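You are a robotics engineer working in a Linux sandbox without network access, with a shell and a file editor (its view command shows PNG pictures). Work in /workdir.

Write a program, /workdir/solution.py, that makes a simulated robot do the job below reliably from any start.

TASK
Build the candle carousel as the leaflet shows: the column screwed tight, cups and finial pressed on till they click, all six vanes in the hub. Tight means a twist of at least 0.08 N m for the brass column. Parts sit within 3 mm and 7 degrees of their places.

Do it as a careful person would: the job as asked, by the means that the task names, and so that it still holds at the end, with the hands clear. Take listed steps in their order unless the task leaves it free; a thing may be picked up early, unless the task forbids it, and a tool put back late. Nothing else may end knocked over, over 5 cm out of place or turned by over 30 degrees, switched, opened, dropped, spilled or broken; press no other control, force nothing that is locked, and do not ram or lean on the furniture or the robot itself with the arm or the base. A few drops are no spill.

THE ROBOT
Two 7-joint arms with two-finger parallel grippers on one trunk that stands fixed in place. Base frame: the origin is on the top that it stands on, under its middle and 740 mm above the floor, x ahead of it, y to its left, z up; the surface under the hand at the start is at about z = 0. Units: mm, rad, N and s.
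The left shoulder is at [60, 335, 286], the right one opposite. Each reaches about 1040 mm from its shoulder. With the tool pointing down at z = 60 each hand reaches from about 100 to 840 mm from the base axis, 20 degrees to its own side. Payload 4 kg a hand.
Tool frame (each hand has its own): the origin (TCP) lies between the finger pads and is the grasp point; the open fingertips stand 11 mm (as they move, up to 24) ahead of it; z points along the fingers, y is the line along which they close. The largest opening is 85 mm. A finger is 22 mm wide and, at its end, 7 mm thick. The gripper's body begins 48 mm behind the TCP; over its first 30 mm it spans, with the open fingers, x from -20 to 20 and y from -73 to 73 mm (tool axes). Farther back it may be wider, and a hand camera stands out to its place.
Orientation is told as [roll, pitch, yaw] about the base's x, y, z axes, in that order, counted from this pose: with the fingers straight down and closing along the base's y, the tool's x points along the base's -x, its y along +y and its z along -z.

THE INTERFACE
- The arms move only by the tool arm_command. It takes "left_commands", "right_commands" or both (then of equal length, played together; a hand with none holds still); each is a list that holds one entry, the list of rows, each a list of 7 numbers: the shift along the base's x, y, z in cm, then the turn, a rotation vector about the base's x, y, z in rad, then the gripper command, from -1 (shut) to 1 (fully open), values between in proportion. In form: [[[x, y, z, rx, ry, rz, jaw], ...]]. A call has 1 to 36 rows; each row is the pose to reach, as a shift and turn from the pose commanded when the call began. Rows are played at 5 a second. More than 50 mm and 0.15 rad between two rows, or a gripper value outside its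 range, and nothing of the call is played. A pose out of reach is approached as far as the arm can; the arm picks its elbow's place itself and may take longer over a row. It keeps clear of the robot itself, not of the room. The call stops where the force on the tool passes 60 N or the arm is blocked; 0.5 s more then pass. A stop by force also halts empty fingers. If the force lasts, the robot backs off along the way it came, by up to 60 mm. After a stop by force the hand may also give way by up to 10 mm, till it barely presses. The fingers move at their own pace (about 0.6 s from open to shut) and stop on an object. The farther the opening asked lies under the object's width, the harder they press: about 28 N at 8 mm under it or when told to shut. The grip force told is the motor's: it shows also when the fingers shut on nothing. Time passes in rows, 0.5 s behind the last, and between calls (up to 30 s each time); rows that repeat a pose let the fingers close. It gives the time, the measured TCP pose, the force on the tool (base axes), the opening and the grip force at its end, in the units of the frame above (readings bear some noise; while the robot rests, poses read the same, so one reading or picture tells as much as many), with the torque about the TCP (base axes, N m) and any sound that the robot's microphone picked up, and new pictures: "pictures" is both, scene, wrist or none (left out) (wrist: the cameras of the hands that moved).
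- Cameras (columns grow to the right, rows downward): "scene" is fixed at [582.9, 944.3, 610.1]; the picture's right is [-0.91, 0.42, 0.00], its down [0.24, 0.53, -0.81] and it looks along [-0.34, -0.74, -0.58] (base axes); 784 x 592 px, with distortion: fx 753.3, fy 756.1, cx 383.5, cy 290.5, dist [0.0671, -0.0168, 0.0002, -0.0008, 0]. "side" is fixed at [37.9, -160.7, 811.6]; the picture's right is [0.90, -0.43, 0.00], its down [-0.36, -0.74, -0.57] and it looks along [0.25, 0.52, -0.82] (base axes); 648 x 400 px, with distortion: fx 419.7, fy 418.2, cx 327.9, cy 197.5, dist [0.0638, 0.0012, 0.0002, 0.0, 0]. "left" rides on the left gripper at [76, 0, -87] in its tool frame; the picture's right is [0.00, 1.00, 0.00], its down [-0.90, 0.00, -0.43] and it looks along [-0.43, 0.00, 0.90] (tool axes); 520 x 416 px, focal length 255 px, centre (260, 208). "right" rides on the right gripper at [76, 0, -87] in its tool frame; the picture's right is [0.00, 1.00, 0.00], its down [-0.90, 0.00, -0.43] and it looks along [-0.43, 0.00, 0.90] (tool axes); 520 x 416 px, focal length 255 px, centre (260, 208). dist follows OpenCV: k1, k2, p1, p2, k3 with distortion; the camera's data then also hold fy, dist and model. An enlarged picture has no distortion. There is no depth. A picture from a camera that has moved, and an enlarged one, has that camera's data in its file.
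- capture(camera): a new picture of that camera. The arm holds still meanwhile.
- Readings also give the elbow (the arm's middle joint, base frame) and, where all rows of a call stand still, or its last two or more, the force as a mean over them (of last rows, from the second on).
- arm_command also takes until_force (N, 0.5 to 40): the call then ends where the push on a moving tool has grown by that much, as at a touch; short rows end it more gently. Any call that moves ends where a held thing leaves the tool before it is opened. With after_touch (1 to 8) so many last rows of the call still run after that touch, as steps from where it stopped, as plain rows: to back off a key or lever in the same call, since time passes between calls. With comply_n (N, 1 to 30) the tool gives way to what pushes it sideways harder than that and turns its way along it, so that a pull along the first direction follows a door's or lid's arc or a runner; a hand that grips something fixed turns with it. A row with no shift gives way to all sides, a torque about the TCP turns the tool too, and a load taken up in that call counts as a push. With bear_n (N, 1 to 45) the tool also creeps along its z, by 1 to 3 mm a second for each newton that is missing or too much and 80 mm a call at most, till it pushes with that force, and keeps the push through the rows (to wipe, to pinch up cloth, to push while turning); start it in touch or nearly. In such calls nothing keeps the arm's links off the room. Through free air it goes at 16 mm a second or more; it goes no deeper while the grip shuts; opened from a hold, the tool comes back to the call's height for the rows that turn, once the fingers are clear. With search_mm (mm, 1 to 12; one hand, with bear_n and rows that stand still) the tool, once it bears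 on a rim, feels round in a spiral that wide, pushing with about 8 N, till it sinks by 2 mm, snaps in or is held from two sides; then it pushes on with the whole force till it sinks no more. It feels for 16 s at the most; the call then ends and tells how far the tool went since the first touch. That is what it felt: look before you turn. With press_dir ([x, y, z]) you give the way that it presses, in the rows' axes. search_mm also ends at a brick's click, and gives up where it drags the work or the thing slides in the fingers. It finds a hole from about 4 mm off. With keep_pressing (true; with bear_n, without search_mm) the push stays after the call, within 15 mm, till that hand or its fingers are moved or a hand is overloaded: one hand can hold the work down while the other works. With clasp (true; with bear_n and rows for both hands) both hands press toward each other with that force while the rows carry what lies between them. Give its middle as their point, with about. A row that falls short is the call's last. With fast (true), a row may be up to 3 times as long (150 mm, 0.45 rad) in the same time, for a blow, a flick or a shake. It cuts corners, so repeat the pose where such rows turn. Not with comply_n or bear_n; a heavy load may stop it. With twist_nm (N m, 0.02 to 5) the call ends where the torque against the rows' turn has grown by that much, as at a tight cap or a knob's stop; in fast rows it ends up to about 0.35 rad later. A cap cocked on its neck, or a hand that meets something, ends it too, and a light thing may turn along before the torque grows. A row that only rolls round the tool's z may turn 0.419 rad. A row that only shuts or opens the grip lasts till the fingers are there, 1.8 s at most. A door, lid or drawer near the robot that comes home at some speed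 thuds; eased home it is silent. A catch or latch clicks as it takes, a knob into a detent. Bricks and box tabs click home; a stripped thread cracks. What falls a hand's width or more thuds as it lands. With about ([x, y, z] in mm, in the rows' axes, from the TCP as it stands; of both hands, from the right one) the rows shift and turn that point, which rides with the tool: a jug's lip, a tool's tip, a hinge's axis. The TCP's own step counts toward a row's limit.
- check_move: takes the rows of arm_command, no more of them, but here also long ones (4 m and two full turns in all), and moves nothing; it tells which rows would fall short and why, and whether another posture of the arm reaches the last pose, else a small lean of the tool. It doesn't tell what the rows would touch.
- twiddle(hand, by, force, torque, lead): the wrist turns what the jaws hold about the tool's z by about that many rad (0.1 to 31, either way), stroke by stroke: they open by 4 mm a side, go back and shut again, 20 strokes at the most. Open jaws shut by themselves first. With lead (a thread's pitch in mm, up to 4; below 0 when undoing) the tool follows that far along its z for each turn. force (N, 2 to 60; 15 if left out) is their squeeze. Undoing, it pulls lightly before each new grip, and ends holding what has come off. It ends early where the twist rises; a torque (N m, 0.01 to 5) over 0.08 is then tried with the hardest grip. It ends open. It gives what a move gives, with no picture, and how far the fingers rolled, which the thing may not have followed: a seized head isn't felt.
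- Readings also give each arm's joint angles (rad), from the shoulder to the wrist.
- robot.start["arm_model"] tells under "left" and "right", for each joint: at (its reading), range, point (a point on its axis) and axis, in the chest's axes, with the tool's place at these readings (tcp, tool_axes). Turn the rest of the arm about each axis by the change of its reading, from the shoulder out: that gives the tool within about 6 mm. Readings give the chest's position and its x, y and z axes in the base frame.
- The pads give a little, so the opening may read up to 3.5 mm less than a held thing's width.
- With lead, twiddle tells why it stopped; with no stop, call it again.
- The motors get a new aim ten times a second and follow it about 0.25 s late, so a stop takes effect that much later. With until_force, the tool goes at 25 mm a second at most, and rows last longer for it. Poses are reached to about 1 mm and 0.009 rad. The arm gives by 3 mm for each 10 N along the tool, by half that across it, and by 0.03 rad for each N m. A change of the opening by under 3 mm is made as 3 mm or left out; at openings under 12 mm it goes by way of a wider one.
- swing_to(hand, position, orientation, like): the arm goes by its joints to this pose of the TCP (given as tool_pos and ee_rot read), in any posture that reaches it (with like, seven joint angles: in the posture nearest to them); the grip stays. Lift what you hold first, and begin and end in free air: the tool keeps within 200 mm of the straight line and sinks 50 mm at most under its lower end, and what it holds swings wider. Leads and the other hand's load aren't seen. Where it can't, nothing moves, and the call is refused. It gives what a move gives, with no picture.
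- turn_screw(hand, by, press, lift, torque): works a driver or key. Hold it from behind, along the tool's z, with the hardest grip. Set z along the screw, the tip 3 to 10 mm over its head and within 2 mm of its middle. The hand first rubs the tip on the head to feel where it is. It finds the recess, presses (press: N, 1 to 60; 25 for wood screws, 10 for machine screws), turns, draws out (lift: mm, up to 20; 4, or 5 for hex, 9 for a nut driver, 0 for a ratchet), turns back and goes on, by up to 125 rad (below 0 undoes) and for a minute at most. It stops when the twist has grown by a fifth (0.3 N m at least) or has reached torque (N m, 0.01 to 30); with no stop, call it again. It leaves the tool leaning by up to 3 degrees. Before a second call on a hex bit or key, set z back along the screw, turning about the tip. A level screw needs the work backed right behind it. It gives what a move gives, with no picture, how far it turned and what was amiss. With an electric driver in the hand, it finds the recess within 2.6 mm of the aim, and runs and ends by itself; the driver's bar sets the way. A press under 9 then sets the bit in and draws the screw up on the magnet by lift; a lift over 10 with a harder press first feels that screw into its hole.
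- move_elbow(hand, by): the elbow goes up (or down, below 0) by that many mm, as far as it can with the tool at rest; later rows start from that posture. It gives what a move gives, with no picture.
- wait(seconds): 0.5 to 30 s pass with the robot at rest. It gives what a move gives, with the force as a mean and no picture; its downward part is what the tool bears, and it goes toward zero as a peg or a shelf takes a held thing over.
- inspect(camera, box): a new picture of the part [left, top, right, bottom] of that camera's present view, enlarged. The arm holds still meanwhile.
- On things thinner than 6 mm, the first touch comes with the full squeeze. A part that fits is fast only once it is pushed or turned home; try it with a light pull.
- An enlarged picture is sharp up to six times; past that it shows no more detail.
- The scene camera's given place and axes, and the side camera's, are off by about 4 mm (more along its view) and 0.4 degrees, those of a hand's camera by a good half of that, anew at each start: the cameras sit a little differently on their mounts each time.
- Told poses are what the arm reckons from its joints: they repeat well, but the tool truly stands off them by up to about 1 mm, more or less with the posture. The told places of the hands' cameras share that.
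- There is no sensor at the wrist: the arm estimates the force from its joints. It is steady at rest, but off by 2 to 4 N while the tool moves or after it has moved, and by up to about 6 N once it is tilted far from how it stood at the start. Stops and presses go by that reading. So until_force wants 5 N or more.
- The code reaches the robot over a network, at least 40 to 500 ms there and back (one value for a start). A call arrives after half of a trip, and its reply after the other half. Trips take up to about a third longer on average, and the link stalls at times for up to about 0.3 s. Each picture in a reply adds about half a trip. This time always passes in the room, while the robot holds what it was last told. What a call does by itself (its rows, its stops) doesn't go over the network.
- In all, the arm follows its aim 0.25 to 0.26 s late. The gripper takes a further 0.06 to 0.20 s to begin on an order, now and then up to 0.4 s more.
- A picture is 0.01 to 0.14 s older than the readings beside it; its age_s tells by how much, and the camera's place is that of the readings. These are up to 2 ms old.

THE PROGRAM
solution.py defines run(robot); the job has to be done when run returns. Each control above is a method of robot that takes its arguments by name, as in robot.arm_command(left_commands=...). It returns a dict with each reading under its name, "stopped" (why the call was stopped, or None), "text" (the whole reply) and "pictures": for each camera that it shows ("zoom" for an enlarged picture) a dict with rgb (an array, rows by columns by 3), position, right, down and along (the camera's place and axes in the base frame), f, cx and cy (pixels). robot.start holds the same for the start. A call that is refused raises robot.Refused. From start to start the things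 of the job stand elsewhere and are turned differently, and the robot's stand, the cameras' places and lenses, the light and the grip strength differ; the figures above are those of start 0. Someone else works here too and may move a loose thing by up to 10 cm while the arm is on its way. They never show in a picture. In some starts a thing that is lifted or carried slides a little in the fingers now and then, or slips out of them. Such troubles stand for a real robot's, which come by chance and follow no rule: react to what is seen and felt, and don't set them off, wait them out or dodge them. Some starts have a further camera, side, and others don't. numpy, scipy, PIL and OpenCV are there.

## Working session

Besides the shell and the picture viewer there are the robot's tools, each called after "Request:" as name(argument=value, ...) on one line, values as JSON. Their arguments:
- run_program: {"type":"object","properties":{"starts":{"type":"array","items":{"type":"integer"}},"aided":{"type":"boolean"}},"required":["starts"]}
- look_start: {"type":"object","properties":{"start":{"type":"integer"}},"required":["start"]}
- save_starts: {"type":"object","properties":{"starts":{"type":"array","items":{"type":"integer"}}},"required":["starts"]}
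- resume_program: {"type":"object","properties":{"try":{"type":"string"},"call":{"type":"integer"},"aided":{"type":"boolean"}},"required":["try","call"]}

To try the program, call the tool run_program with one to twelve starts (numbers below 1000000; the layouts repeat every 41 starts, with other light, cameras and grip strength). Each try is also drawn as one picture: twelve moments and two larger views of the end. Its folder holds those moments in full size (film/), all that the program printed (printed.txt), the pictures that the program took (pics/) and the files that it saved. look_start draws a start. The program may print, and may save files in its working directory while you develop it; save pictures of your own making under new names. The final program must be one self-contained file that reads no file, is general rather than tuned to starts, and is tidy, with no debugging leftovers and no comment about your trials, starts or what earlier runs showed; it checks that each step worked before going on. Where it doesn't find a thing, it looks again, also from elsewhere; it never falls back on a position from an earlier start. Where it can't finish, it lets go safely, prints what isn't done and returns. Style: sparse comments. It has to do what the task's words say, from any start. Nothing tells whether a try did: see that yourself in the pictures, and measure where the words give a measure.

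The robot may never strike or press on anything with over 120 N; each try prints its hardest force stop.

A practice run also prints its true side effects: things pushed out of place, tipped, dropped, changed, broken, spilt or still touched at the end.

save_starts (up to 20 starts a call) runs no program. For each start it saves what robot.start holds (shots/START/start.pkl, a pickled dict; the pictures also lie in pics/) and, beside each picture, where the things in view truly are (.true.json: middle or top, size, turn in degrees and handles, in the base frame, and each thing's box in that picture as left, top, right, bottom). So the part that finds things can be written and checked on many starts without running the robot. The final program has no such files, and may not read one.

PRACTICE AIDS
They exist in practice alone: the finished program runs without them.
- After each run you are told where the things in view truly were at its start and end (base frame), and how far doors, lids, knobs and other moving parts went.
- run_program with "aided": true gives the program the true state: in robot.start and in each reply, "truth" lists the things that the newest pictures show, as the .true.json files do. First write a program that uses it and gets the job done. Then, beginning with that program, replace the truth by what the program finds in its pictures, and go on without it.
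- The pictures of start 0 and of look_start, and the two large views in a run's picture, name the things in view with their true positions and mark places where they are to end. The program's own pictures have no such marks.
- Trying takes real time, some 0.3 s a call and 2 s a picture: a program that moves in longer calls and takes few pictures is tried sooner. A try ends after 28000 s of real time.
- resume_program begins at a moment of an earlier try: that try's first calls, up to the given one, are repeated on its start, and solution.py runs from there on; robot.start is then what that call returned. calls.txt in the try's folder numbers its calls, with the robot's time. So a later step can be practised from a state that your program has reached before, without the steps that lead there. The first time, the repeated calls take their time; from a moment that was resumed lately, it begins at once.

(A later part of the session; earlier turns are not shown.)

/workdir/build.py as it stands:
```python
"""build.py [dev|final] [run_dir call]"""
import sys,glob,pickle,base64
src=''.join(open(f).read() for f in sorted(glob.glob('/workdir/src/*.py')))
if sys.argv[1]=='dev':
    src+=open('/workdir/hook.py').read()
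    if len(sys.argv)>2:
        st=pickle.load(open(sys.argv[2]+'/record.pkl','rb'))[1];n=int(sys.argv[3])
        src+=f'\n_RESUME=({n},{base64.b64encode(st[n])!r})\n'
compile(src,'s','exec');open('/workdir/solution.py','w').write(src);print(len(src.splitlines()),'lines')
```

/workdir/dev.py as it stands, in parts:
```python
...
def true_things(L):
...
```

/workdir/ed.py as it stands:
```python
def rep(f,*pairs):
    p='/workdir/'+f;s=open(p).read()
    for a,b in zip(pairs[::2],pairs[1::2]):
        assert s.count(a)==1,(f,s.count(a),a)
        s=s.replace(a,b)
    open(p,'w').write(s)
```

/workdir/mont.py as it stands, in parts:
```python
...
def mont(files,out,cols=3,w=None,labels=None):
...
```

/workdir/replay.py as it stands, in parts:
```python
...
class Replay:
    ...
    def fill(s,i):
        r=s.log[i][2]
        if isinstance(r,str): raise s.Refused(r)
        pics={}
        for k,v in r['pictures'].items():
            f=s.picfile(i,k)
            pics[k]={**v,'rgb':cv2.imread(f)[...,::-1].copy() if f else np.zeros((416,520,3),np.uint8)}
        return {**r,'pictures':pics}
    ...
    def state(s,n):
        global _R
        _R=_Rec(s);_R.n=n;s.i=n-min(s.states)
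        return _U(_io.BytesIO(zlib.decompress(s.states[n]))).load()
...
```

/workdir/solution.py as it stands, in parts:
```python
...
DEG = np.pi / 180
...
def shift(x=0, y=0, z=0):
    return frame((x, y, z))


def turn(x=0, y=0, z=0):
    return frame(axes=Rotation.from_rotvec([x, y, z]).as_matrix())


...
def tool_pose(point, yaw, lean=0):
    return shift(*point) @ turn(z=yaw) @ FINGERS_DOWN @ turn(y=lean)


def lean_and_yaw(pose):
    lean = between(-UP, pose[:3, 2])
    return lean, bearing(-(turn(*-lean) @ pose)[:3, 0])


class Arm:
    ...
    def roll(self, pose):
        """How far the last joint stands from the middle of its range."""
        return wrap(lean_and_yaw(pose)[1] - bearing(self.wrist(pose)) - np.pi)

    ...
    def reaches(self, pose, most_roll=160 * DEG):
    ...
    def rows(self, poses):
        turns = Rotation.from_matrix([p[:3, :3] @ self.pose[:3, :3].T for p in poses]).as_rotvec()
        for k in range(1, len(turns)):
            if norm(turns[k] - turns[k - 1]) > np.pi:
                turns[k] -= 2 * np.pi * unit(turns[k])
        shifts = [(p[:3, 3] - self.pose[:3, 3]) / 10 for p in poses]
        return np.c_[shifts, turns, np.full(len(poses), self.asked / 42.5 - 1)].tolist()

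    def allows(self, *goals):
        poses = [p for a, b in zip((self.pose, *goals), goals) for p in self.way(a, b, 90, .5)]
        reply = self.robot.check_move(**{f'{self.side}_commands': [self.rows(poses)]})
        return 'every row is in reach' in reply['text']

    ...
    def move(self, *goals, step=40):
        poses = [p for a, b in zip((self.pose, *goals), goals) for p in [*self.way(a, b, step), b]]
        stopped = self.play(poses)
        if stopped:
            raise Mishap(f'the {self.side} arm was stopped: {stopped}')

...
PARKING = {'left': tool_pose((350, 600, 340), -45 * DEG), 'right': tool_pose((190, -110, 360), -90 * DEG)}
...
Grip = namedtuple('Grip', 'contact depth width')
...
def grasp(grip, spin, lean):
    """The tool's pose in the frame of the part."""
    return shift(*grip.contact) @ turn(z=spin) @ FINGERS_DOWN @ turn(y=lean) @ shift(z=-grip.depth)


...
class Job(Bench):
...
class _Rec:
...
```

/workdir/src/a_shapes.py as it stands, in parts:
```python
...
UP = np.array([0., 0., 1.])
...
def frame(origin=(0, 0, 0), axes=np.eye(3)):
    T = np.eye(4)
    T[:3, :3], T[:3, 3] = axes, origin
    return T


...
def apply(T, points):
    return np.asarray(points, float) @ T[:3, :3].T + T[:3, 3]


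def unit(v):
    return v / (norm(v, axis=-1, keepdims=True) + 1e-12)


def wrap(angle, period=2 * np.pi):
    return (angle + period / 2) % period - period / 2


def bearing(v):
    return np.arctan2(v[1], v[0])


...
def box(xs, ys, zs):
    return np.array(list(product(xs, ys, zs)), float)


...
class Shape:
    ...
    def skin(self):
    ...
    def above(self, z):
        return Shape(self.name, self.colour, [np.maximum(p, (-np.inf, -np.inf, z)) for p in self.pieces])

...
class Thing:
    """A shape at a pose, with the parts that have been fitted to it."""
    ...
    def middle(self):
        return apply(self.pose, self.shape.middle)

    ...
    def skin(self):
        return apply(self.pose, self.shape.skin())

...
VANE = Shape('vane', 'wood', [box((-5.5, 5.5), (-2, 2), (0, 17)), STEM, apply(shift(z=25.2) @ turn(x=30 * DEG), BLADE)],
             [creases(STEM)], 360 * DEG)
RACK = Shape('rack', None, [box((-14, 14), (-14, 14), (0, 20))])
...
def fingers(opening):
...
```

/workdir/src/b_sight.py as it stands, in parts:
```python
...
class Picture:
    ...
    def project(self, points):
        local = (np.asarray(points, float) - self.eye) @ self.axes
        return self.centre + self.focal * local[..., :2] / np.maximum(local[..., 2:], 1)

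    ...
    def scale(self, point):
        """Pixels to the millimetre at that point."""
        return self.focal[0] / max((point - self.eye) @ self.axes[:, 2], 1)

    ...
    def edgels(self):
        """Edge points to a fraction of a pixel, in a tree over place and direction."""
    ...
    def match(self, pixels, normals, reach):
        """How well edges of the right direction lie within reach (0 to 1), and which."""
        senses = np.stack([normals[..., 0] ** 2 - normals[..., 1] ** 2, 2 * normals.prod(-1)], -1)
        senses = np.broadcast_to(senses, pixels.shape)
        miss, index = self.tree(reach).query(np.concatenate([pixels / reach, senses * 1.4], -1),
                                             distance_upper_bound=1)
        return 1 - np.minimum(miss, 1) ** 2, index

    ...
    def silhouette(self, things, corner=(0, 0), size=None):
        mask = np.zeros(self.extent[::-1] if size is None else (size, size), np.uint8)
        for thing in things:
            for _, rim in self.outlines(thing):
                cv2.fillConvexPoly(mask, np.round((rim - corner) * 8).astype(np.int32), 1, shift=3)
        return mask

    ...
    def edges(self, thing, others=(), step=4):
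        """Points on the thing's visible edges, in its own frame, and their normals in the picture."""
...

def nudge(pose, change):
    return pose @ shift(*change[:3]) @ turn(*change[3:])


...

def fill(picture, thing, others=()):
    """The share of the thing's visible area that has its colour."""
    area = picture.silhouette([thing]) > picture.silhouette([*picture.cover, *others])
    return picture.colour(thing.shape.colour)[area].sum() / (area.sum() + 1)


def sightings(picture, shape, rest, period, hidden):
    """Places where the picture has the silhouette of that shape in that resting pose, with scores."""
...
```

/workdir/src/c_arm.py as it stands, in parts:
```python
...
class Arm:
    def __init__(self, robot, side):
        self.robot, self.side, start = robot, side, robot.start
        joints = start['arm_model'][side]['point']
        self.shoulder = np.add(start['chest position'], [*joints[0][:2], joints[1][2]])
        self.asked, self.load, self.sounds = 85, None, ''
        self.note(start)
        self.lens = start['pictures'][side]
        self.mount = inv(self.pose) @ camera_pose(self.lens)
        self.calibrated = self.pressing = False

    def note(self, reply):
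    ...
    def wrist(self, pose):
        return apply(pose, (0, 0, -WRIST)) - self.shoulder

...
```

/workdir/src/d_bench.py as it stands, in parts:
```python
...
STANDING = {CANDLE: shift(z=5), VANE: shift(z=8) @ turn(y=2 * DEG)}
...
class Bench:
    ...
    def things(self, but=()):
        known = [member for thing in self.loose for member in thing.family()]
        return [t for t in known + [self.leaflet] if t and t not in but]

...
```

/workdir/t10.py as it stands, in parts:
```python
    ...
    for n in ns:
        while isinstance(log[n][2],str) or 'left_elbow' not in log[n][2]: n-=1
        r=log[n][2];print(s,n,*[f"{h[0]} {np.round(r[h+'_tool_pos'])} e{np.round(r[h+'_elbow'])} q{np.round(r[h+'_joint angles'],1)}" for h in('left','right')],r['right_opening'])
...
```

View /workdir/start0/pics/000_scene.png

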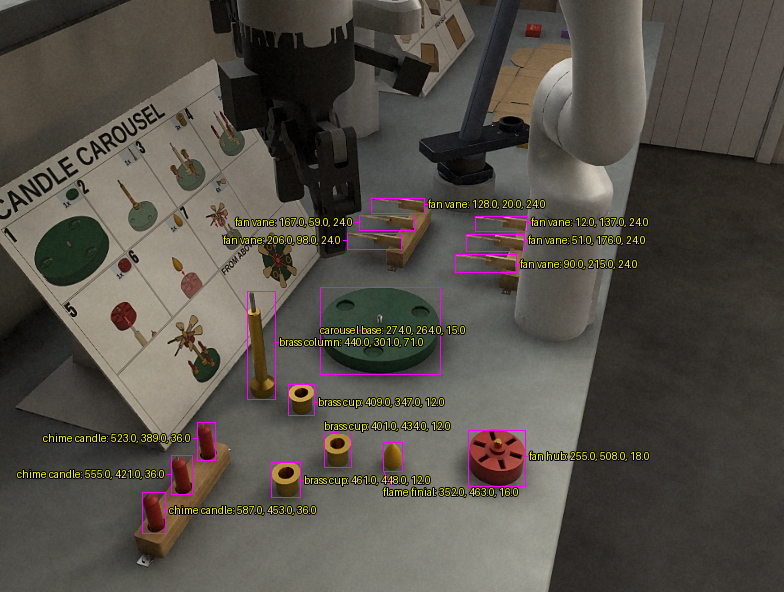

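```bash
cd /workdir; ls runs | tail -12; ls runs/017_start2; for s in 0 1 2 3; do echo == $s; grep -v -e reject -e check_move runs/017_start$s/log.txt | awk '/PICK (left|right) vane/{f=1} f' | head -50 | cut -c1-150; done
```

```text
015_start0
015_start1
015_start2
015_start3
016_start0
016_start1
016_start2
016_start3
017_start0
017_start1
017_start2
017_start3
calls.txt
film
film.png
log.txt
pics
printed.txt
record.pkl
solution.py
== 0
[365 634s] PICK right vane [183.1 119.1   8. ] lean 2 yaw 136
[370 650s]   confirm vane 0.56 at [208.   95.5  24.2] err [ 2.  -2.5  0.2] tilt 2.0/2 yaw -45/-45.0
[379 663s] SWING right [188.4 115.3  51.6] [358.5 274.2 230.3]
[384 671s]   confirm base 0.79 at [319.4 255.2  15. ] err [-1.6 -0.8 -0. ] tilt 0.0/0 yaw 107/-103.0
[385 671s]   load vane 0.53 moved [-1.1  0.5 -0.1] at [382.7 262.2 203.8] err [ 0.7 -1.8 -0.2] tilt 0.4/0 yaw -25/-24.0 op 4.0
[385 671s]   confirm hub 0.67 at [320.1 255.2 157.1] err [-0.9 -0.8  0.1] tilt 0.3/0 yaw -25/-145.0
[390 680s] stopped arm_command stopped in row 8 (right hand): the force on the tool changed by as much as was asked; the 
[390 680s]   feel off [ 0.5  0.9 16.2] F [-0.3 -0.7  1. ]
[391 682s] MISHAP the vane did not go in
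[391 682s] -- advance cpu 25
[394 684s]   confirm base 0.78 at [319.9 254.9  15. ] err [-1.1 -1.1 -0. ] tilt 0.0/0 yaw 107/-103.0
[395 684s]   load vane 0.55 moved [-0.5 -0.1  0. ] at [356.4 202.9 204.1] err [ 0.4 -1.1  0.1] tilt 0.4/0 yaw -25/-25.0 op 4.0
[395 684s]   confirm hub 0.60 at [320.5 255.  157.1] err [-0.5 -1.   0.1] tilt 1.3/1 yaw -24/-144.0
[401 696s]   feel off [0.5 0.3 0.6] F [0.3 0.3 1.3]
[404 700s]   confirm vane 0.72 at [372.4 233.  160.9] err [ 0.4 -1.   1.9] tilt 1.5/5 yaw -23/-24.0
[404 700s] -- advance cpu 25
[404 700s] PICK right vane [ 24.5 199.8   8. ] lean 2 yaw 135
[407 704s]   confirm vane 0.80 at [ 49.8 175.1  24.2] err [-1.2 -0.9  0.2] tilt 2.0/2 yaw -45/-45.0
[420 725s]   confirm base 0.80 at [320.9 255.6  15. ] err [-0.1 -0.4 -0. ] tilt 0.0/0 yaw 107/-103.0
[421 725s]   load vane 0.67 moved [ 0.1  0.  -0. ] at [256.9 247.8 205.4] err [-0.1 -0.2  0.4] tilt 1.3/1 yaw 156/156.0 op 4.0
[421 725s]   confirm hub 0.66 at [321.3 255.4 157.1] err [ 0.3 -0.6  0.1] tilt 2.3/2 yaw -24/-143.0
[425 735s]   feel off [ 0.1  0.2 -0.1] F [-0.2  0.   1. ]
[428 738s]   confirm vane 0.83 at [269.6 278.7 163.3] err [-0.4 -0.3  1.3] tilt 1.3/2 yaw 156/156.0
[428 738s] -- advance cpu 26
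[428 738s] SEARCH vane
[534 838s]   confirm vane 0.45 at [128.7  18.9  23.9] err [ 0.7 -1.1 -0.1] tilt 2.0/2 yaw -43/-45.0
[537 838s] PICK right vane [101.6  44.3   7.8] lean 2 yaw 137
[542 851s]   confirm vane 0.84 at [128.2  19.7  24. ] err [ 0.2 -0.3 -0. ] tilt 2.0/2 yaw -45/-45.0
[550 864s]   confirm base 0.77 at [320.  255.3  15. ] err [-1.  -0.7 -0. ] tilt 0.0/0 yaw 106/-103.0
[551 864s]   load vane 0.64 moved [-0.5 -0.1 -0.1] at [384.8 261.  203. ] err [-0.2 -1.  -0. ] tilt 1.9/2 yaw 35/36.0 op 4.0
[551 864s]   confirm hub 0.61 at [320.7 255.3 157.1] err [-0.3 -0.7  0.1] tilt 0.5/1 yaw -24/-144.0
[555 874s]   feel off [-0.2 -0.   0.1] F [0.1 1.4 0.7]
[558 876s]   confirm vane 0.78 at [366.7 288.2 160.7] err [0.7 0.2 1.7] tilt 1.5/5 yaw 36/36.0
[558 876s] -- advance cpu 55
[558 876s] SEARCH vane
[616 927s]   confirm vane 0.69 at [167.7  55.9  24.1] err [ 0.7 -3.1  0.1] tilt 2.0/2 yaw -45/-45.0
[617 927s] PICK left vane [141.2  81.9   8. ] lean 2 yaw 135
[621 940s]   confirm vane 0.78 at [167.2  59.1  24.2] err [0.2 0.1 0.2] tilt 2.0/2 yaw -45/-45.0
[631 956s]   confirm base 0.60 at [321.4 256.2  15. ] err [0.4 0.2 0. ] tilt 0.0/0 yaw 105/-103.0
[632 956s]   load vane 0.57 moved [ 0.2 -0.7 -0.2] at [256.1 248.6 204.4] err [ 0.1  0.6 -0.6] tilt 0.7/2 yaw -144/-144.0 op 4.0
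[632 956s]   confirm hub 0.55 at [321.2 256.1 157.1] err [0.2 0.1 0.1] tilt 3.0/3 yaw -24/-144.0
[638 968s]   feel off [ 0.1 -0.3  0.2] F [-0.3 -0.4 -0.5]
[641 971s]   confirm vane 0.69 at [275.8 221.9 164.2] err [-0.2 -1.1  3.2] tilt 2.5/3 yaw -144/-144.0
[641 971s] -- advance cpu 69
[641 971s] SEARCH vane
[746 1076s] MISHAP no loose vane is in sight
[746 1076s] -- advance cpu 94
[746 1076s] SEARCH vane
[791 1123s]   confirm vane 0.48 at [ 91.9 212.5  24.2] err [ 1.9 -2.5  0.2] tilt 2.0/2 yaw -44/-45.0
[796 1123s] PICK right vane [ 65.1 238.1   8.1] lean 8 yaw 136
== 1
[379 603s] PICK right vane [181.4 123.8   8. ] lean 2 yaw 135
[384 617s]   confirm vane 0.74 at [205.9  97.7  24.2] err [-0.1 -0.3  0.2] tilt 2.0/2 yaw -45/-45.0
[402 628s] SWING right [186.2 117.8  51.5] [352.4 233.4 230.7]
[405 636s] MISHAP no clear way for the right hand
[405 636s] -- advance cpu 26
[413 636s] SWING right [318.2 166.9 379.6] [352.4 233.4 230.7]
[416 640s] MISHAP no clear way for the right hand
[416 640s] -- advance cpu 26
[424 640s] SWING right [318.  166.8 379.7] [352.4 233.4 230.7]
[427 643s] MISHAP no clear way for the right hand
[427 643s] -- advance cpu 26
[435 643s] SWING right [318.  166.8 379.7] [352.4 233.4 230.7]
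[438 647s] MISHAP no clear way for the right hand
[438 647s] END
== 2
[379 689s] PICK right vane [178.7 123.2   8. ] lean 2 yaw 135
[382 704s]   confirm vane 0.80 at [205.6  97.6  24.1] err [-0.4 -0.4  0.1] tilt 2.0/2 yaw -45/-45.0
[394 722s] stopped arm_command stopped in row 6 (right hand): the held thing left the tool; the commanded pose is now the
[394 722s] MISHAP the vane slipped out of the fingers
[394 722s] -- advance cpu 21
[394 722s] SEARCH vane
[456 784s]   confirm vane 0.57 at [ 50.6 175.9  24.1] err [-0.4 -0.1  0.1] tilt 2.0/2 yaw -45/-45.0
[460 784s] PICK right vane [ 24.3 202.    7.9] lean 2 yaw 135
[465 802s]   confirm vane 0.78 at [ 50.3 175.3  24. ] err [-0.7 -0.7  0. ] tilt 2.0/2 yaw -45/-45.0
[475 818s]   confirm base 0.77 at [319.5 248.3  15. ] err [-0.5  0.3 -0. ] tilt 0.0/0 yaw 103/-107.0
[476 818s]   load vane 0.56 moved [-0.3  0.3 -0.2] at [356.9 195.2 205.3] err [-0.1  0.2  0.3] tilt 1.1/1 yaw -84/-84.0 op 4.1
[476 818s]   confirm hub 0.63 at [320.  248.3 157.2] err [-1.   0.3  0.2] tilt 1.1/1 yaw -84/156.0
[479 827s]   feel off [0.8 0.7 0.6] F [-0.4 -1.6  1.9]
[482 830s]   confirm vane 0.82 at [327.7 192.4 161.6] err [-0.3 -0.6  1.6] tilt 1.1/4 yaw -83/-83.0
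[482 830s] -- advance cpu 37
[482 830s] SEARCH vane
[542 890s]   confirm vane 0.48 at [129.7  21.   24.4] err [1.7 1.  0.4] tilt 2.0/2 yaw -44/-45.0
[547 890s] PICK right vane [102.9  46.7   8.3] lean 2 yaw 136
[552 907s]   confirm vane 0.77 at [128.1  20.   24.4] err [ 0.1 -0.   0.4] tilt 2.0/2 yaw -45/-45.0
[560 922s]   confirm base 0.77 at [320.5 247.   15. ] err [ 0.5 -1.  -0. ] tilt 0.0/0 yaw 104/-107.0
[561 922s]   load vane 0.69 moved [ 0.1  0.  -0. ] at [283.  299.5 204.6] err [ 0.  -0.5  0.6] tilt 1.1/1 yaw 96/96.0 op 4.1
[561 922s]   confirm hub 0.69 at [321.1 247.2 157.2] err [ 0.1 -0.8  0.2] tilt 1.5/2 yaw -82/158.0
[565 933s]   feel off [-0.5  0.1  0.4] F [-0.1 -1.7  1.5]
[568 936s]   confirm vane 0.75 at [313.1 303.1 163.1] err [0.1 0.1 1.1] tilt 0.7/2 yaw 97/97.0
[568 936s] -- advance cpu 50
[568 936s] SEARCH vane
[686 1056s] MISHAP no loose vane is in sight
[686 1056s] -- advance cpu 79
[686 1056s] SEARCH vane
[757 1130s]   confirm vane 0.45 at [167.4  59.3  24.1] err [0.4 0.3 0.1] tilt 2.0/2 yaw -44/-45.0
[758 1130s] PICK left vane [140.6  84.9   8. ] lean 2 yaw 136
[762 1145s]   confirm vane 0.78 at [166.4  57.6  24.1] err [-0.6 -1.4  0.1] tilt 2.0/2 yaw -45/-45.0
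[772 1160s]   confirm base 0.63 at [319.1 246.2  15. ] err [-0.9 -1.8 -0. ] tilt 0.0/0 yaw 103/-107.0
[773 1160s]   load vane 0.64 moved [0.1 0.5 0. ] at [359.6 195.6 203.1] err [-0.4 -2.4 -0.9] tilt 1.4/1 yaw -22/-22.0 op 4.1
[773 1160s]   confirm hub 0.54 at [319.7 246.3 157.2] err [-0.3 -1.7  0.2] tilt 0.6/0 yaw -82/157.0
[779 1173s]   feel off [ 0.  -0.5  0.2] F [ 1.2 -0.5  0.1]
[782 1176s]   confirm vane 0.73 at [372.7 224.8 161.2] err [ 0.7 -2.2  2.2] tilt 1.2/5 yaw -22/-22.0
[782 1176s] -- advance cpu 96
[782 1176s] SEARCH vane
[891 1295s] MISHAP no loose vane is in sight
[891 1295s] -- advance cpu 124
[891 1295s] SEARCH vane
[1009 1425s] MISHAP no loose vane is in sight
[1009 1425s] -- advance cpu 154
[1009 1425s] SEARCH vane
[1124 1552s] MISHAP no loose vane is in sight
[1124 1552s] END
== 3
[404 686s] PICK right vane [180.  123.7   8.1] lean 2 yaw 135
[409 702s]   confirm vane 0.76 at [206.4  98.1  24.2] err [0.4 0.1 0.2] tilt 2.0/2 yaw -45/-45.0
[422 720s]   confirm base 0.73 at [328.  247.7  15. ] err [0.  0.7 0. ] tilt 0.0/0 yaw -21/-111.0
[423 720s]   load vane 0.65 moved [-0.3  0.5 -0. ] at [363.5 195.7 204.3] err [ 0.5 -0.3  0.3] tilt 0.6/0 yaw -85/-85.0 op 3.9
[423 720s]   confirm hub 0.60 at [328.2 247.7 156.9] err [ 0.2  0.7 -0.1] tilt 0.9/0 yaw -85/155.0
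[426 728s]   feel off [0.3 0.1 0.2] F [-0.9 -0.1  0.2]
[429 731s]   confirm vane 0.74 at [333.9 190.6 161.2] err [ 0.9 -1.4  2.2] tilt 1.1/5 yaw -85/-85.0
[429 731s] -- advance cpu 27
[429 731s] PICK right vane [ 63.3 239.9   8. ] lean 2 yaw 136
[441 731s] SWING right [331.3 220.7 215.7] [ 69.9 233.6  81.4]
[444 742s] MISHAP no clear way for the right hand
[444 742s] -- advance cpu 27
[444 742s] PICK right vane [ 63.3 239.9   8. ] lean 2 yaw 136
[456 742s] SWING right [ 69.9 233.8 380.5] [ 69.9 233.6  81.4]
[459 749s] MISHAP no clear way for the right hand
[459 749s] -- advance cpu 27
[459 749s] PICK right vane [ 63.3 239.9   8. ] lean 2 yaw 136
[471 749s] SWING right [ 69.9 233.8 379.6] [ 69.9 233.6  81.4]
[474 755s] MISHAP no clear way for the right hand
[474 755s] END
```

```bash
cd /workdir; cat > t_v.py <<'EOF'
exec(open('/workdir/replay.py').read())
import sys
for s in range(4):
    R=Replay(f'017_start{s}')
    caps=[(i,kw['camera']) for i,(n,kw,r) in enumerate(R.log) if n=='capture']
    print(s,caps[:14], sorted(R.states)[12:22])
R=Replay('017_start0')
caps=[(i,kw['camera']) for i,(n,kw,r) in enumerate(R.log) if n=='capture' and kw['camera']=='right']
ims=[R.fill(i)['pictures'][c]['rgb'] for i,c in caps[:6]]
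mont(ims,'/tmp/m.png',3)
EOF
python t_v.py; cat mont.py
```

```text
0 [(9, 'left'), (12, 'left'), (19, 'left'), (22, 'left'), (25, 'left'), (310, 'right'), (325, 'right'), (339, 'right'), (356, 'left'), (431, 'right'), (444, 'right'), (458, 'right'), (475, 'left'), (487, 'left')] [272, 295, 303, 391, 404, 428, 558, 641, 746, 813]
1 [(9, 'left'), (12, 'left'), (20, 'left'), (23, 'left'), (26, 'left'), (29, 'left'), (264, 'left'), (318, 'right'), (336, 'right'), (352, 'right'), (371, 'left')] [265, 285, 305, 311, 405, 416, 427]
2 [(9, 'left'), (12, 'left'), (332, 'right'), (348, 'right'), (365, 'right'), (398, 'right'), (415, 'right'), (434, 'right'), (451, 'left'), (486, 'right'), (503, 'right'), (520, 'right'), (538, 'left'), (571, 'right')] [282, 318, 325, 394, 482, 568, 686, 782, 891, 1009]
3 [(9, 'left'), (12, 'left'), (23, 'left'), (28, 'left'), (128, 'left'), (345, 'right'), (362, 'right'), (379, 'right'), (397, 'left')] [258, 283, 320, 333, 338, 429, 444, 459]
import sys,cv2,numpy as np
def mont(files,out,cols=3,w=None,labels=None):
    ims=[]
    for i,f in enumerate(files):
        im=cv2.imread(f) if isinstance(f,str) else np.ascontiguousarray(f[...,::-1])
        if im is None: continue
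        if w: im=cv2.resize(im,(w,int(im.shape[0]*w/im.shape[1])),interpolation=cv2.INTER_AREA if w<im.shape[1] else cv2.INTER_CUBIC)
        l=labels[i] if labels else (f[-28:] if isinstance(f,str) else '')
        cv2.putText(im,l,(4,14),0,0.45,(0,255,255),1)
        ims.append(im)
    H=max(i.shape[0] for i in ims);W=max(i.shape[1] for i in ims)
    rows=(len(ims)+cols-1)//cols
    o=np.zeros((rows*H,cols*W,3),np.uint8)
    for k,i in enumerate(ims): o[k//cols*H:k//cols*H+i.shape[0],k%cols*W:k%cols*W+i.shape[1]]=i
    cv2.imwrite(out,o)
if __name__=='__main__':
    mont(sys.argv[4:],sys.argv[1],int(sys.argv[2]),int(sys.argv[3]) or None)
```

View /tmp/m.png

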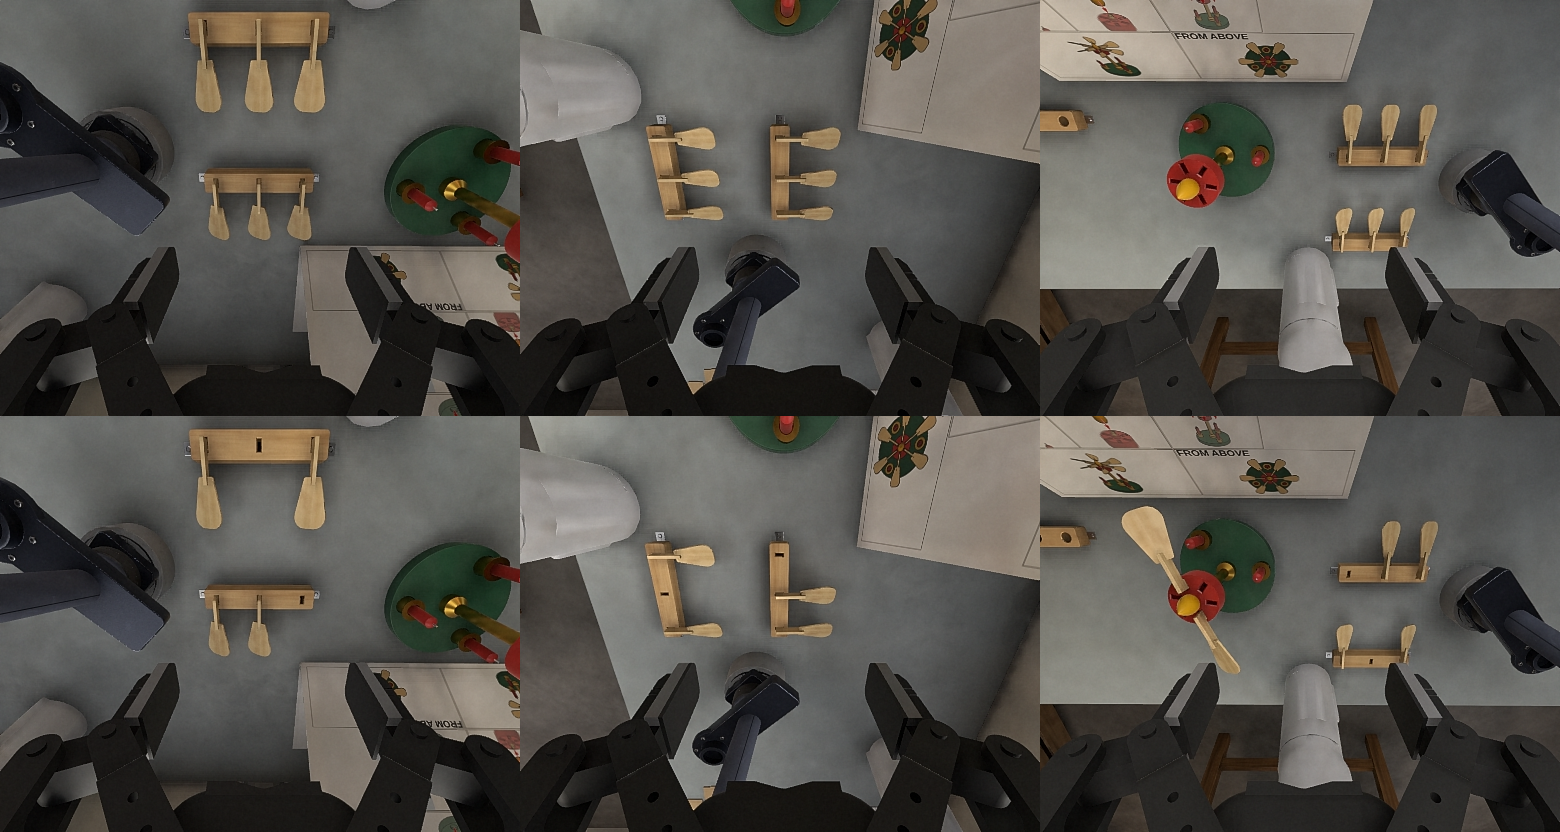

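```bash
cd /workdir; cat > t_c.py <<'EOF'
exec(open('/workdir/replay.py').read())
for s,a,b in ((0,370,384),(1,384,406),(3,429,445)):
    R=Replay(f'017_start{s}');print('==',s)
    for i in range(a,b):
        n,kw,r=R.log[i]
        if isinstance(r,str): print(i,n,r[:200]);continue
        if n=='check_move':
            if i in (a+6,a+7,a+12,a+3) : print(i,n,r['text'][:420].replace('\n',' '))
        elif 'left_elbow' in r and i%4==0: print(i,n,r['left_elbow'],r['right_elbow'],r['right_tool_pos'])
for s in range(4):
    R=Replay(f'017_start{s}')
    job=R.state(0);out=[]
    for n in sorted(R.states)[1:20]:
        r=next(R.log[i][2] for i in range(n,0,-1) if not isinstance(R.log[i][2],str) and 'left_elbow' in R.log[i][2])
        o=[]
        for arm in job.arms:
            arm.note(r);w=arm.wrist(arm.pose);e=np.array(r[arm.side+'_elbow'])-arm.shoulder
            o.append(int(e@unit(np.cross(UP,w))))
        out.append(tuple(o))
    print(s,out)
print(R.start['arm_model']['left'])
EOF
python t_c.py
```

```text
== 0
372 arm_command [126.1, 385.0, 698.0] [53.0, -64.2, 612.0] [188.0, 115.3, 82.0]
376 arm_command [126.1, 385.0, 698.0] [55.2, -46.1, 595.9] [187.4, 115.7, 52.0]
380 arm_command [126.1, 385.0, 698.0] [46.9, -170.9, 674.9] [188.2, 114.9, 380.2]
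382 check_move every row is in reach
== 1
388 arm_command [312.1, 289.9, 621.0] [-26.2, -29.1, 567.1] [185.7, 117.4, 82.3]
392 arm_command [312.1, 289.9, 621.0] [-12.0, -19.1, 560.1] [186.2, 117.8, 51.5]
396 check_move right hand would fall short: row 5, 6 (row 5: the arm would meet the other arm; short by 48.0 mm and 0.07 rad; no clear posture reaches the last pose from here; it does with the tool turned by [0.244, -0.105, 0.0] rad about the base axes)
404 swing_to [312.1, 289.9, 621.0] [150.1, -91.9, 621.0] [318.2, 166.9, 379.6]
== 3
432 check_move right hand would fall short: row 5 (row 5: the arm would meet the other arm; short by 53.0 mm and 0.122 rad; no clear posture reaches the last pose from here; it does with the tool turned by [0.192, -0.175, -0.017] rad about the base axes)
435 check_move right hand would fall short: row 5 (row 5: the arm would meet the other arm; short by 57.0 mm and 0.122 rad; no clear posture reaches the last pose from here; it does with the tool turned by [0.192, -0.175, -0.017] rad about the base axes)
436 check_move right hand would fall short: row 5, 6 (row 5: the arm would meet the other arm; short by 60.0 mm and 0.14 rad; no clear posture reaches the last pose from here; it does with the tool turned by [0.192, -0.175, -0.017] rad about the base axes)
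441 check_move right hand would fall short: row 5, 6 (row 5: the arm would meet the other arm; short by 64.0 mm and 0.14 rad; no clear posture reaches the last pose from here; it does with the tool turned by [0.192, -0.175, -0.017] rad about the base axes)
0 [(4, -8), (73, -96), (57, -13), (111, -13), (69, -13), (35, -13), (37, -13), (-33, -13), (55, -13), (47, -13), (-28, -13), (13, -13), (8, -13), (6, -13), (-4, 18), (-4, 16), (-4, -67), (9, -26), (300, 8)]
1 [(8, -7), (-214, 137), (-85, -72), (-210, -72), (-171, -72), (-227, -72), (-198, -72), (-94, -72), (-192, -71), (-232, -71), (-80, -71), (-189, -71), (-229, -71), (-277, -71), (-275, -71), (-201, 29), (-201, 29), (-201, 29)]
2 [(-2, 0), (73, 117), (-249, -88), (-119, -88), (-89, -88), (-163, -88), (-175, -88), (-59, -87), (-127, -87), (-236, -87), (-60, -87), (-217, -87), (30, -87), (24, -87), (35, 157), (35, 73), (38, -35), (-104, -4), (-151, -24)]
3 [(7, -2), (61, -77), (134, -5), (28, -5), (103, -5), (51, -5), (85, -5), (-120, -5), (-246, -5), (-63, -5), (-89, -5), (-238, -5), (-214, -5), (21, -5), (20, -5), (15, -5), (11, 70), (11, -6), (11, -6)]
{'at': [-0.33912, 0.50405, 0.44349, 1.37811, -0.21607, 1.30725, -2.35183], 'range': [[-3.05433, 3.05433], [-2.19911, 2.19911], [-3.05433, 3.05433], [0.03491, 2.53073], [-3.05433, 3.05433], [-2.04204, 2.04204], [-3.05433, 3.05433]], 'point': [[60.0, 330.0, -128.3], [58.2, 335.1, 0.0], [151.9, 374.9, 184.3], [251.9, 404.0, 367.2], [397.6, 542.4, 311.5], [469.7, 615.0, 283.9], [469.8, 614.8, 116.5]], 'axis': [[0.0, 0.0, -1.0], [-0.3326, 0.9431, 0.0], [0.4554, 0.1606, 0.8757], [-0.6547, 0.7269, 0.2072], [0.6793, 0.6861, -0.2605], [-0.7106, 0.7036, 0.0002], [-0.0002, 0.0, -1.0]], 'slides': [False, False, False, False, False, False, False], 'tcp': [469.8, 614.8, -25.6], 'tool_axes':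 [[-1.0, -0.0006, 0.0002], [-0.0006, 1.0, 0.0], [-0.0002, 0.0, -1.0]]}
```

```bash
cd /workdir; python build.py dev; cat >> solution.py <<'EOF'

def run(robot):
    global _R
    _R=_Rec(robot);job=Job(_R)
    for arm in job.arms: arm.move(shift(z=max(0,360-arm.pose[2,3]))@arm.pose)
    for arm in reversed(job.arms): arm.move(PARKING[arm.side])
    for arm in job.arms:
        r=arm.note(robot.move_elbow(hand=arm.side,by=200));print(arm.side,r[arm.side+'_elbow'],r['stopped'],r['clock'],r['text'][:200])
    a=job.right
    a.move(tool_pose((150,130,300),135*DEG+np.pi))
    r=a.note(robot.move_elbow(hand='right',by=200));print(r['right_elbow'],r['right_joint angles'],r['stopped'],r['clock'])
    for name,(x,y) in (('A',(90,215)),('B',(51,176)),('C',(12,137)),('F',(128,20))):
      V=shift(x,y,24)@turn(z=-45*DEG)@turn(y=2*DEG)@shift(-36.5,0,-17.4)
      for spin in (np.pi,0):
        for cx in (7.5,17):
          out=''
          for lean in (-35,-30,-25,-20,-15,-10,0,10,15,20,25,30,35):
            if name!='A' and (abs(lean)>10 or cx>8): continue
            tool=V@grasp(Grip((cx,0,25),18.7,4),spin,lean*DEG);a.asked=20
            ok=a.allows(shift(z=150)@tool,tool)
            out+=f' {lean}:{"Y" if ok else "-"}{"r" if a.reaches(tool) else ""}'
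          print(name,round(spin),cx,'roll',round(a.roll(tool)/DEG),out)
    print(lean_and_yaw(V@grasp(Grip((7,0,25),18.7,4),np.pi,.3)),(V@grasp(Grip((7,0,25),18.7,4),np.pi,.3))[:3,2])
    # where the tool may stand near the pole and the pedestals
    for z in (60,250):
      for y in (160,120,80,40,0,-40):
        print(z,y,''.join('Y' if a.allows(tool_pose((x,y,300),-45*DEG),tool_pose((x,y,z),-45*DEG)) else '-' for x in range(-80,181,40)))
    r=a.note(robot.check_move(right_commands=[a.rows([tool_pose((20,20,60),-45*DEG)])])) if 0 else robot.check_move(right_commands=[a.rows([tool_pose((20,20,60),-45*DEG)])]);print(r['text'])
EOF
```

```text
1382 lines
```

Request:
run_program(starts=[0], aided=true)

```text
start 0: the program ran to its end; ended at 61 s after 163 calls; force stops 0; side effects: none; picture: runs/018_start0/film.png
truly, at the start (base frame, mm): carousel base middle [274.0, 264.0, 15.0], turned -153.0 degrees; chime candle middle [587.0, 453.0, 36.0], turned -135.0 degrees; chime candle middle [555.0, 421.0, 36.0], turned -135.0 degrees; chime candle middle [523.0, 389.0, 36.0], turned -135.0 degrees; fan hub middle [255.0, 508.0, 18.0], turned -108.0 degrees; fan vane middle [90.0, 215.0, 24.0], turned -45.0 degrees; fan vane middle [51.0, 176.0, 24.0], turned -45.0 degrees; fan vane middle [12.0, 137.0, 24.0], turned -45.0 degrees; fan vane middle [206.0, 98.0, 24.0], turned -45.0 degrees; fan vane middle [167.0, 59.0, 24.0], turned -45.0 degrees; fan vane middle [128.0, 20.0, 24.0], turned -45.0 degrees; brass column middle [440.0, 301.0, 71.0], turned -125.0 degrees; brass cup middle [401.0, 434.0, 12.0], turned -112.0 degrees; brass cup middle [409.0, 347.0, 12.0], turned -136.0 degrees; brass cup middle [461.0, 448.0, 12.0],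 turned -152.0 degrees; flame finial middle [352.0, 463.0, 16.0], turned -121.0 degrees
truly, at the end (base frame, mm): carousel base middle [274.0, 264.0, 15.0], turned -153.0 degrees; chime candle middle [587.0, 453.0, 36.0], turned -135.0 degrees; chime candle middle [555.0, 421.0, 36.0], turned -135.0 degrees; chime candle middle [523.0, 389.0, 36.0], turned -135.0 degrees; fan hub middle [255.0, 508.0, 18.0], turned -108.0 degrees; fan vane middle [90.0, 215.0, 24.0], turned -45.0 degrees; fan vane middle [51.0, 176.0, 24.0], turned -45.0 degrees; fan vane middle [12.0, 137.0, 24.0], turned -45.0 degrees; fan vane middle [206.0, 98.0, 24.0], turned -45.0 degrees; fan vane middle [167.0, 59.0, 24.0], turned -45.0 degrees; fan vane middle [128.0, 20.0, 24.0], turned -45.0 degrees; brass column middle [440.0, 301.0, 71.0], turned -125.0 degrees; brass cup middle [401.0, 434.0, 12.0], turned -112.0 degrees; brass cup middle [409.0, 347.0, 12.0], turned -136.0 degrees; brass cup middle [461.0, 448.0, 12.0], turned -152.0 degrees; flame finial middle [352.0, 463.0, 16.0], turned -121.0 degrees
left [146.9, 365.0, 696.1] None 9.7 clock: 9.7
left_tool_pos: [349.8, 599.7, 339.1]
left_ee_rot: [-0.002, 0.0, -0.785]
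left_ft_force: [-1.4, -1.5, -0.8]
left_wrist_torque: [-0.03, -0.08, 0.15]
left_opening: 85.2
left_grip_force: 0.0
lef
right [38.0, -383.0, 702.9] None 10.8 clock: 10.8
left_tool_pos: [349.9, 599.7, 339.1]
left_ee_rot: [-0.002, 0.0, -0.785]
left_ft_force: [-1.3, -1.5, -0.7]
left_wrist_torque: [-0.03, -0.08, 0.14]
left_opening: 85.2
left_grip_force: 0.1
le
[108.0, -174.8, 674.0] [1.307, 0.398, -0.106, 1.382, 0.044, 1.363, 0.944] None 14.3
A 3 7.5 roll -145  -35:Yr -30:Yr -25:Yr -20:Yr -15:-r -10:-r 0:-r 10:-r 15:-r 20:-r 25:-r 30:-r 35:-r
A 3 17 roll -144  -35:Yr -30:Yr -25:Yr -20:Yr -15:Yr -10:-r 0:-r 10:-r 15:-r 20:-r 25:-r 30:-r 35:-r
A 0 7.5 roll 64  -35:-r -30:-r -25:-r -20:-r -15:-r -10:-r 0:-r 10:-r 15:-r 20:-r 25:-r 30:Yr 35:Yr
A 0 17 roll 65  -35:-r -30:-r -25:-r -20:-r -15:-r -10:-r 0:-r 10:-r 15:-r 20:-r 25:Yr 30:Yr 35:Yr
B 3 7.5 roll -141  -10:Yr 0:Yr 10:-r
B 3 17 roll -141 
B 0 7.5 roll 47  -10:Yr 0:Yr 10:Yr
B 0 17 roll 47 
C 3 7.5 roll -146  -10:Yr 0:Yr 10:Yr
C 3 17 roll -146 
C 0 7.5 roll 42  -10:Yr 0:Yr 10:Yr
C 0 17 roll 42 
F 3 7.5 roll -133  -10:Yr 0:Yr 10:Yr
F 3 17 roll -133 
F 0 7.5 roll 62  -10:Yr 0:Yr 10:Yr
F 0 17 roll 62 
(array([-0.2, -0.2,  0. ]), np.float64(2.356194490192345)) [ 0.2 -0.2 -1. ]
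60 160 YYYYYYY
60 120 YYYYYYY
60 80 YY--YYY
60 40 -----YY
60 0 ----YYY
60 -40 ----YYY
250 160 YYYYYYY
250 120 YYYYYYY
250 80 YYYYYYY
250 40 ---YYYY
250 0 ---YYYY
250 -40 ---YYYY
right hand would fall short: row 1 (row 1: the arm would meet the robot's body; short by 90.0 mm and 0.0 rad; no clear posture reaches the last pose from here)
```

```bash
cd /workdir; cp -r src src_v17
cat > e1.py <<'EOF'
from ed import rep
s=open('src/b_sight.py').read()
a=s.index('def nudge(');b=s.index('def fill(')
s=s[:a]+'''def nudge(thing, change, axes=np.eye(3)):
    """The thing shifted along the axes and turned about its middle."""
    about = frame(thing.middle, axes)
    return Thing(thing.shape, about @ shift(*change[:3]) @ turn(*change[3:]) @ inv(about) @ thing.pose)


def agreement(picture, thing, others=()):
    """The share of the thing's edges that the picture bears out."""
    points, normals = picture.edges(thing, others)
    fit, _ = picture.match(picture.project(apply(thing.pose, points)), normals, picture.reach(thing, .6))
    return fit.sum() / (len(points) + 10)


def sweep(picture, thing, others, spread, axes):
    """The best pose on a grid of shifts and turns."""
    step = max(max(spread[:3]) / (8 if min(spread[:3]) == 0 else 10), .5)
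    steps = [step] * 3 + [2 * step / thing.shape.size] * 3
    ranges = [np.arange(-int(s / d), int(s / d) + 1) * d for s, d in zip(spread, steps)]
    grid, best = box(*ranges[:3]), (-1, None)
    reach = max(2, round(1.2 * step * picture.scale(thing.middle)))
    for rotation in box(*ranges[3:]):
        turned = nudge(thing, [0, 0, 0, *rotation], axes)
        points, normals = picture.edges(turned, others, 8)
        keep = slice(None, None, len(points) // 150 + 1)
        pixels = picture.project(apply(turned.pose, points[keep]) + (grid @ axes.T)[:, None])
        score = picture.match(pixels, normals[keep], reach)[0].sum(1) / (len(points[keep]) + 10)
        score *= 1 - .1 * norm(grid, axis=1) / (max(spread[:3]) + 1) - .2 * norm(rotation)
        if score.max() > best[0]:
            best = score.max(), nudge(turned, [*grid[score.argmax()], 0, 0, 0], axes)
    return best[1]


def refine(pictures, thing, others, sigma, axes=np.eye(3), reaches=(1.6, 1.1, .8, .6, .6)):
    """The thing moved so that its edges lie best on those of the pictures."""
    change, sigma = np.zeros(6), np.maximum(sigma, 1e-5)
    steps = np.diag([.1] * 3 + [.002] * 3)
    for reach in reaches:
        rows, sides = [np.diag(1 / sigma)], [-change / sigma]
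        now, *nudged = [nudge(thing, change + step, axes) for step in (0, *steps)]
        for picture in pictures:
            points, normals = picture.edges(now, others)
            pixels = picture.project(apply(now.pose, points))
            fit, index = picture.match(pixels, normals, max(2, picture.reach(thing, reach)))
            points, normals, pixels, index, fit = (v[fit > 0] for v in (points, normals, pixels, index, fit))
            slopes = [((picture.project(apply(t.pose, points)) - pixels) * normals).sum(1) for t in nudged]
            weight = fit / (.6 * picture.scale(thing.middle)) * np.sqrt(60 / max(len(fit), 60))
            rows.append(np.array(slopes).T / steps.sum(1) * weight[:, None])
            sides.append(((picture.edgels[0][index] - pixels) * normals).sum(1) * weight)
        change += np.linalg.lstsq(np.vstack(rows), np.concatenate(sides), rcond=None)[0]
    return nudge(thing, change, axes)


def measure(picture, thing, others=(), spread=(5, 5, 0, 0, 0, .12), sigma=(5, 5, 0, 0, 0, .2), axes=np.eye(3)):
    """The thing's pose fitted to the picture, and how well it agrees.

    The search goes as far as spread in each shift and turn; sigma tells how freely they then give.
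    """
    shape, level = thing.shape, np.array([1, 1, 1, 1, 1, 0])
    round_on = thing.shape.period < np.pi and abs(thing.pose[:3, 2] @ axes[:, 2]) > .99
    found = sweep(picture, thing, others, spread * level if round_on else spread, axes)
    if round_on and shape.period and spread[5] > 1:
        found = refine([picture], found, others, sigma * level, axes, (1.6, 1))
        turns = np.arange(-shape.period / 2, shape.period / 2, 2 * DEG)
        found = max((Thing(shape, found.pose @ turn(z=a)) for a in turns), key=lambda t: agreement(picture, t, others))
    found = refine([picture], found, others, sigma * level if round_on and not shape.period else sigma, axes)
    return found.pose, agreement(picture, found, others)


'''+s[b:]
open('src/b_sight.py','w').write(s)
EOF
python e1.py
cat > t_v.py <<'EOF'
exec(open('/workdir/replay.py').read())
def tr(r,name): return [t for t in true_things(r.get('truth') or []) if t.shape is name]
for s in range(4):
    R=Replay(f'017_start{s}')
    caps=[i for i,(n,kw,r) in enumerate(R.log) if n=='capture' and kw['camera']=='right'][:3]
    job=R.state(min(k for k in R.states if k>caps[0]));arm=job.right;arm.load=None
    for c in caps:
        arm.note(R.log[c][2]) if 'right_tool_pos' in R.log[c][2] else arm.note(next(R.log[i][2] for i in range(c,0,-1) if 'right_tool_pos' in R.log[i][2]))
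        cam=arm.pose@arm.mount;cover=[Thing(fingers(85),arm.pose)]
        r=R.fill(c);pic=Picture(r['pictures']['right'],cam);pic.cover=cover;T=tr(r,VANE)
        zs=[];i=c+1
        while R.log[i][0]=='inspect':
            z=Picture(R.fill(i)['pictures']['zoom'],cam);z.cover=cover;zs.append(z);i+=1
        hidden=pic.silhouette(cover+[t for t in job.things() if t.shape is not VANE]).astype(np.float32)
        rest=STANDING[VANE];t0=time.time()
        F=sightings(pic,VANE.above(12),rest,2*np.pi,hidden);out=[]
        t1=time.time()-t0
        for sc,t in F[:9]:
            t=Thing(VANE,t.pose);tt=min(T,key=lambda u:norm(u.middle-t.middle));e0=norm(tt.middle-t.middle);y0=wrap(bearing(t.pose[:3,0])+45*DEG)/DEG
            z=next((c for c in zs if (abs(c.project(t.skin())/c.extent-.5)<.48).all()),None)
            if z is None: out.append(f'{sc:.2f}/{e0:.0f}/{y0:.0f} nozoom');continue
            P,q=measure(z,t,[Thing(RACK,shift(*t.pose[:2,3]))],spread=(7,7,0,0,0,.2))
            out.append(f'{sc:.2f}/{e0:.0f}/{y0:.0f}>{q:.2f}/{norm(Thing(VANE,P).middle-tt.middle):.1f}')
        print(s,c,len(F),f'{t1:.1f}s {time.time()-t0:.1f}s',' | '.join(out))
EOF
python t_v.py
```

```text
0 310 28 2.7s 4.1s 0.63/37/-165>0.11/38.3 | 0.63/1/5>0.74/0.6 | 0.61/2/-5>0.67/0.6 | 0.61/33/-165>0.07/34.1 | 0.59/1/-5>0.68/0.8 | 0.58/34/-175>0.07/35.4 | 0.58/2/5>0.83/0.3 | 0.57/1/-5>0.75/0.2 | 0.57/2/5>0.76/0.4
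0 325 26 1.7s 3.1s 0.68/2/5>0.72/0.7 | 0.65/1/5>0.73/1.1 | 0.62/2/5>0.78/1.3 | 0.60/1/-5>0.74/1.1 | 0.58/2/-5>0.73/0.9 | 0.57/38/85>0.13/39.2 | 0.57/3/5>0.73/0.7 | 0.55/35/-95>0.10/35.3 | 0.55/34/-165 nozoom
0 339 29 1.7s 3.1s 0.68/3/5>0.72/1.5 | 0.65/3/5>0.67/1.6 | 0.62/3/5>0.76/1.2 | 0.61/5/-15>0.46/1.6 | 0.59/3/5>0.64/1.3 | 0.58/229/-165>0.16/229.4 | 0.57/355/-5>0.16/358.5 | 0.57/327/155>0.12/331.5 | 0.57/395/85>0.12/397.8
1 318 27 2.8s 4.5s 0.62/3/-5>0.67/1.4 | 0.62/35/-155>0.10/34.8 | 0.62/37/-165>0.11/38.3 | 0.62/2/-5>0.61/1.5 | 0.61/2/-5>0.72/1.3 | 0.60/33/-165>0.08/26.4 | 0.58/4/-5>0.72/2.6 | 0.57/3/-5>0.67/1.8 | 0.57/34/-165>0.10/27.8
1 336 25 1.7s 3.2s 0.64/2/5>0.72/1.5 | 0.64/2/5>0.67/1.9 | 0.61/2/-5>0.79/2.3 | 0.61/2/-5>0.74/1.9 | 0.59/36/-175>0.08/30.2 | 0.57/1/5>0.68/2.0 | 0.56/4/-5>0.73/3.4 | 0.55/37/85>0.13/37.7 | 0.55/41/175>0.08/36.1
1 352 35 1.8s 3.4s 0.66/4/5>0.70/2.9 | 0.65/4/5>0.61/3.5 | 0.60/4/-15>0.53/1.6 | 0.60/4/5>0.76/2.2 | 0.59/388/95>0.11/395.7 | 0.59/5/5>0.62/2.9 | 0.58/348/95>0.32/346.7 | 0.57/32/175>0.09/28.0 | 0.56/2/-5>0.69/2.5
2 332 27 2.9s 4.4s 0.64/37/-165>0.10/34.4 | 0.61/3/-5>0.69/1.0 | 0.60/37/-165>0.10/38.2 | 0.60/1/-5>0.64/1.2 | 0.60/3/-5>0.72/1.1 | 0.60/32/165>0.10/24.2 | 0.57/34/-155>0.12/33.5 | 0.57/34/-175>0.04/42.0 | 0.56/32/-165>0.11/27.5
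2 348 24 1.8s 3.3s 0.66/1/5>0.66/0.5 | 0.64/2/5>0.72/0.9 | 0.62/2/-5>0.80/1.2 | 0.58/2/-5>0.76/1.1 | 0.58/34/-165>0.07/35.2 | 0.56/1/-5>0.73/0.9 | 0.56/37/85>0.13/38.6 | 0.56/1/5>0.70/0.7 | 0.55/39/175>0.04/42.1
2 365 30 1.8s 3.1s 0.66/3/5>0.70/1.6 | 0.62/4/5>0.65/2.1 | 0.60/4/5>0.57/1.6 | 0.60/3/5>0.74/1.4 | 0.59/389/95>0.09/388.1 | 0.58/1/-5>0.72/1.4 | 0.58/4/5>0.62/1.8 | 0.56/34/-175>0.04/33.6 | 0.55/424/-65 nozoom
3 345 29 2.8s 4.3s 0.63/35/-165>0.11/37.7 | 0.62/37/-165>0.11/37.4 | 0.61/2/-5>0.66/0.6 | 0.61/1/5>0.69/0.5 | 0.60/2/-5>0.64/0.4 | 0.60/33/-165>0.09/32.1 | 0.58/2/5>0.82/0.4 | 0.58/1/5>0.77/0.8 | 0.57/32/-165>0.13/32.4
3 362 25 1.6s 3.1s 0.66/2/5>0.71/1.7 | 0.66/1/5>0.69/1.9 | 0.60/3/-5>0.76/1.5 | 0.59/1/5>0.75/1.7 | 0.59/34/-175>0.06/29.3 | 0.58/39/85>0.14/40.1 | 0.55/2/5>0.73/1.8 | 0.55/38/175>0.04/33.4 | 0.55/4/-5>0.73/1.9
3 379 36 1.7s 3.4s 0.66/1/5>0.70/1.2 | 0.64/1/5>0.63/1.7 | 0.60/8/-15>0.46/1.9 | 0.59/2/5>0.67/1.2 | 0.58/2/5>0.62/1.5 | 0.58/396/85>0.08/397.3 | 0.57/36/-175>0.09/29.1 | 0.57/2/5>0.72/1.1 | 0.55/258/35>0.21/253.7
```

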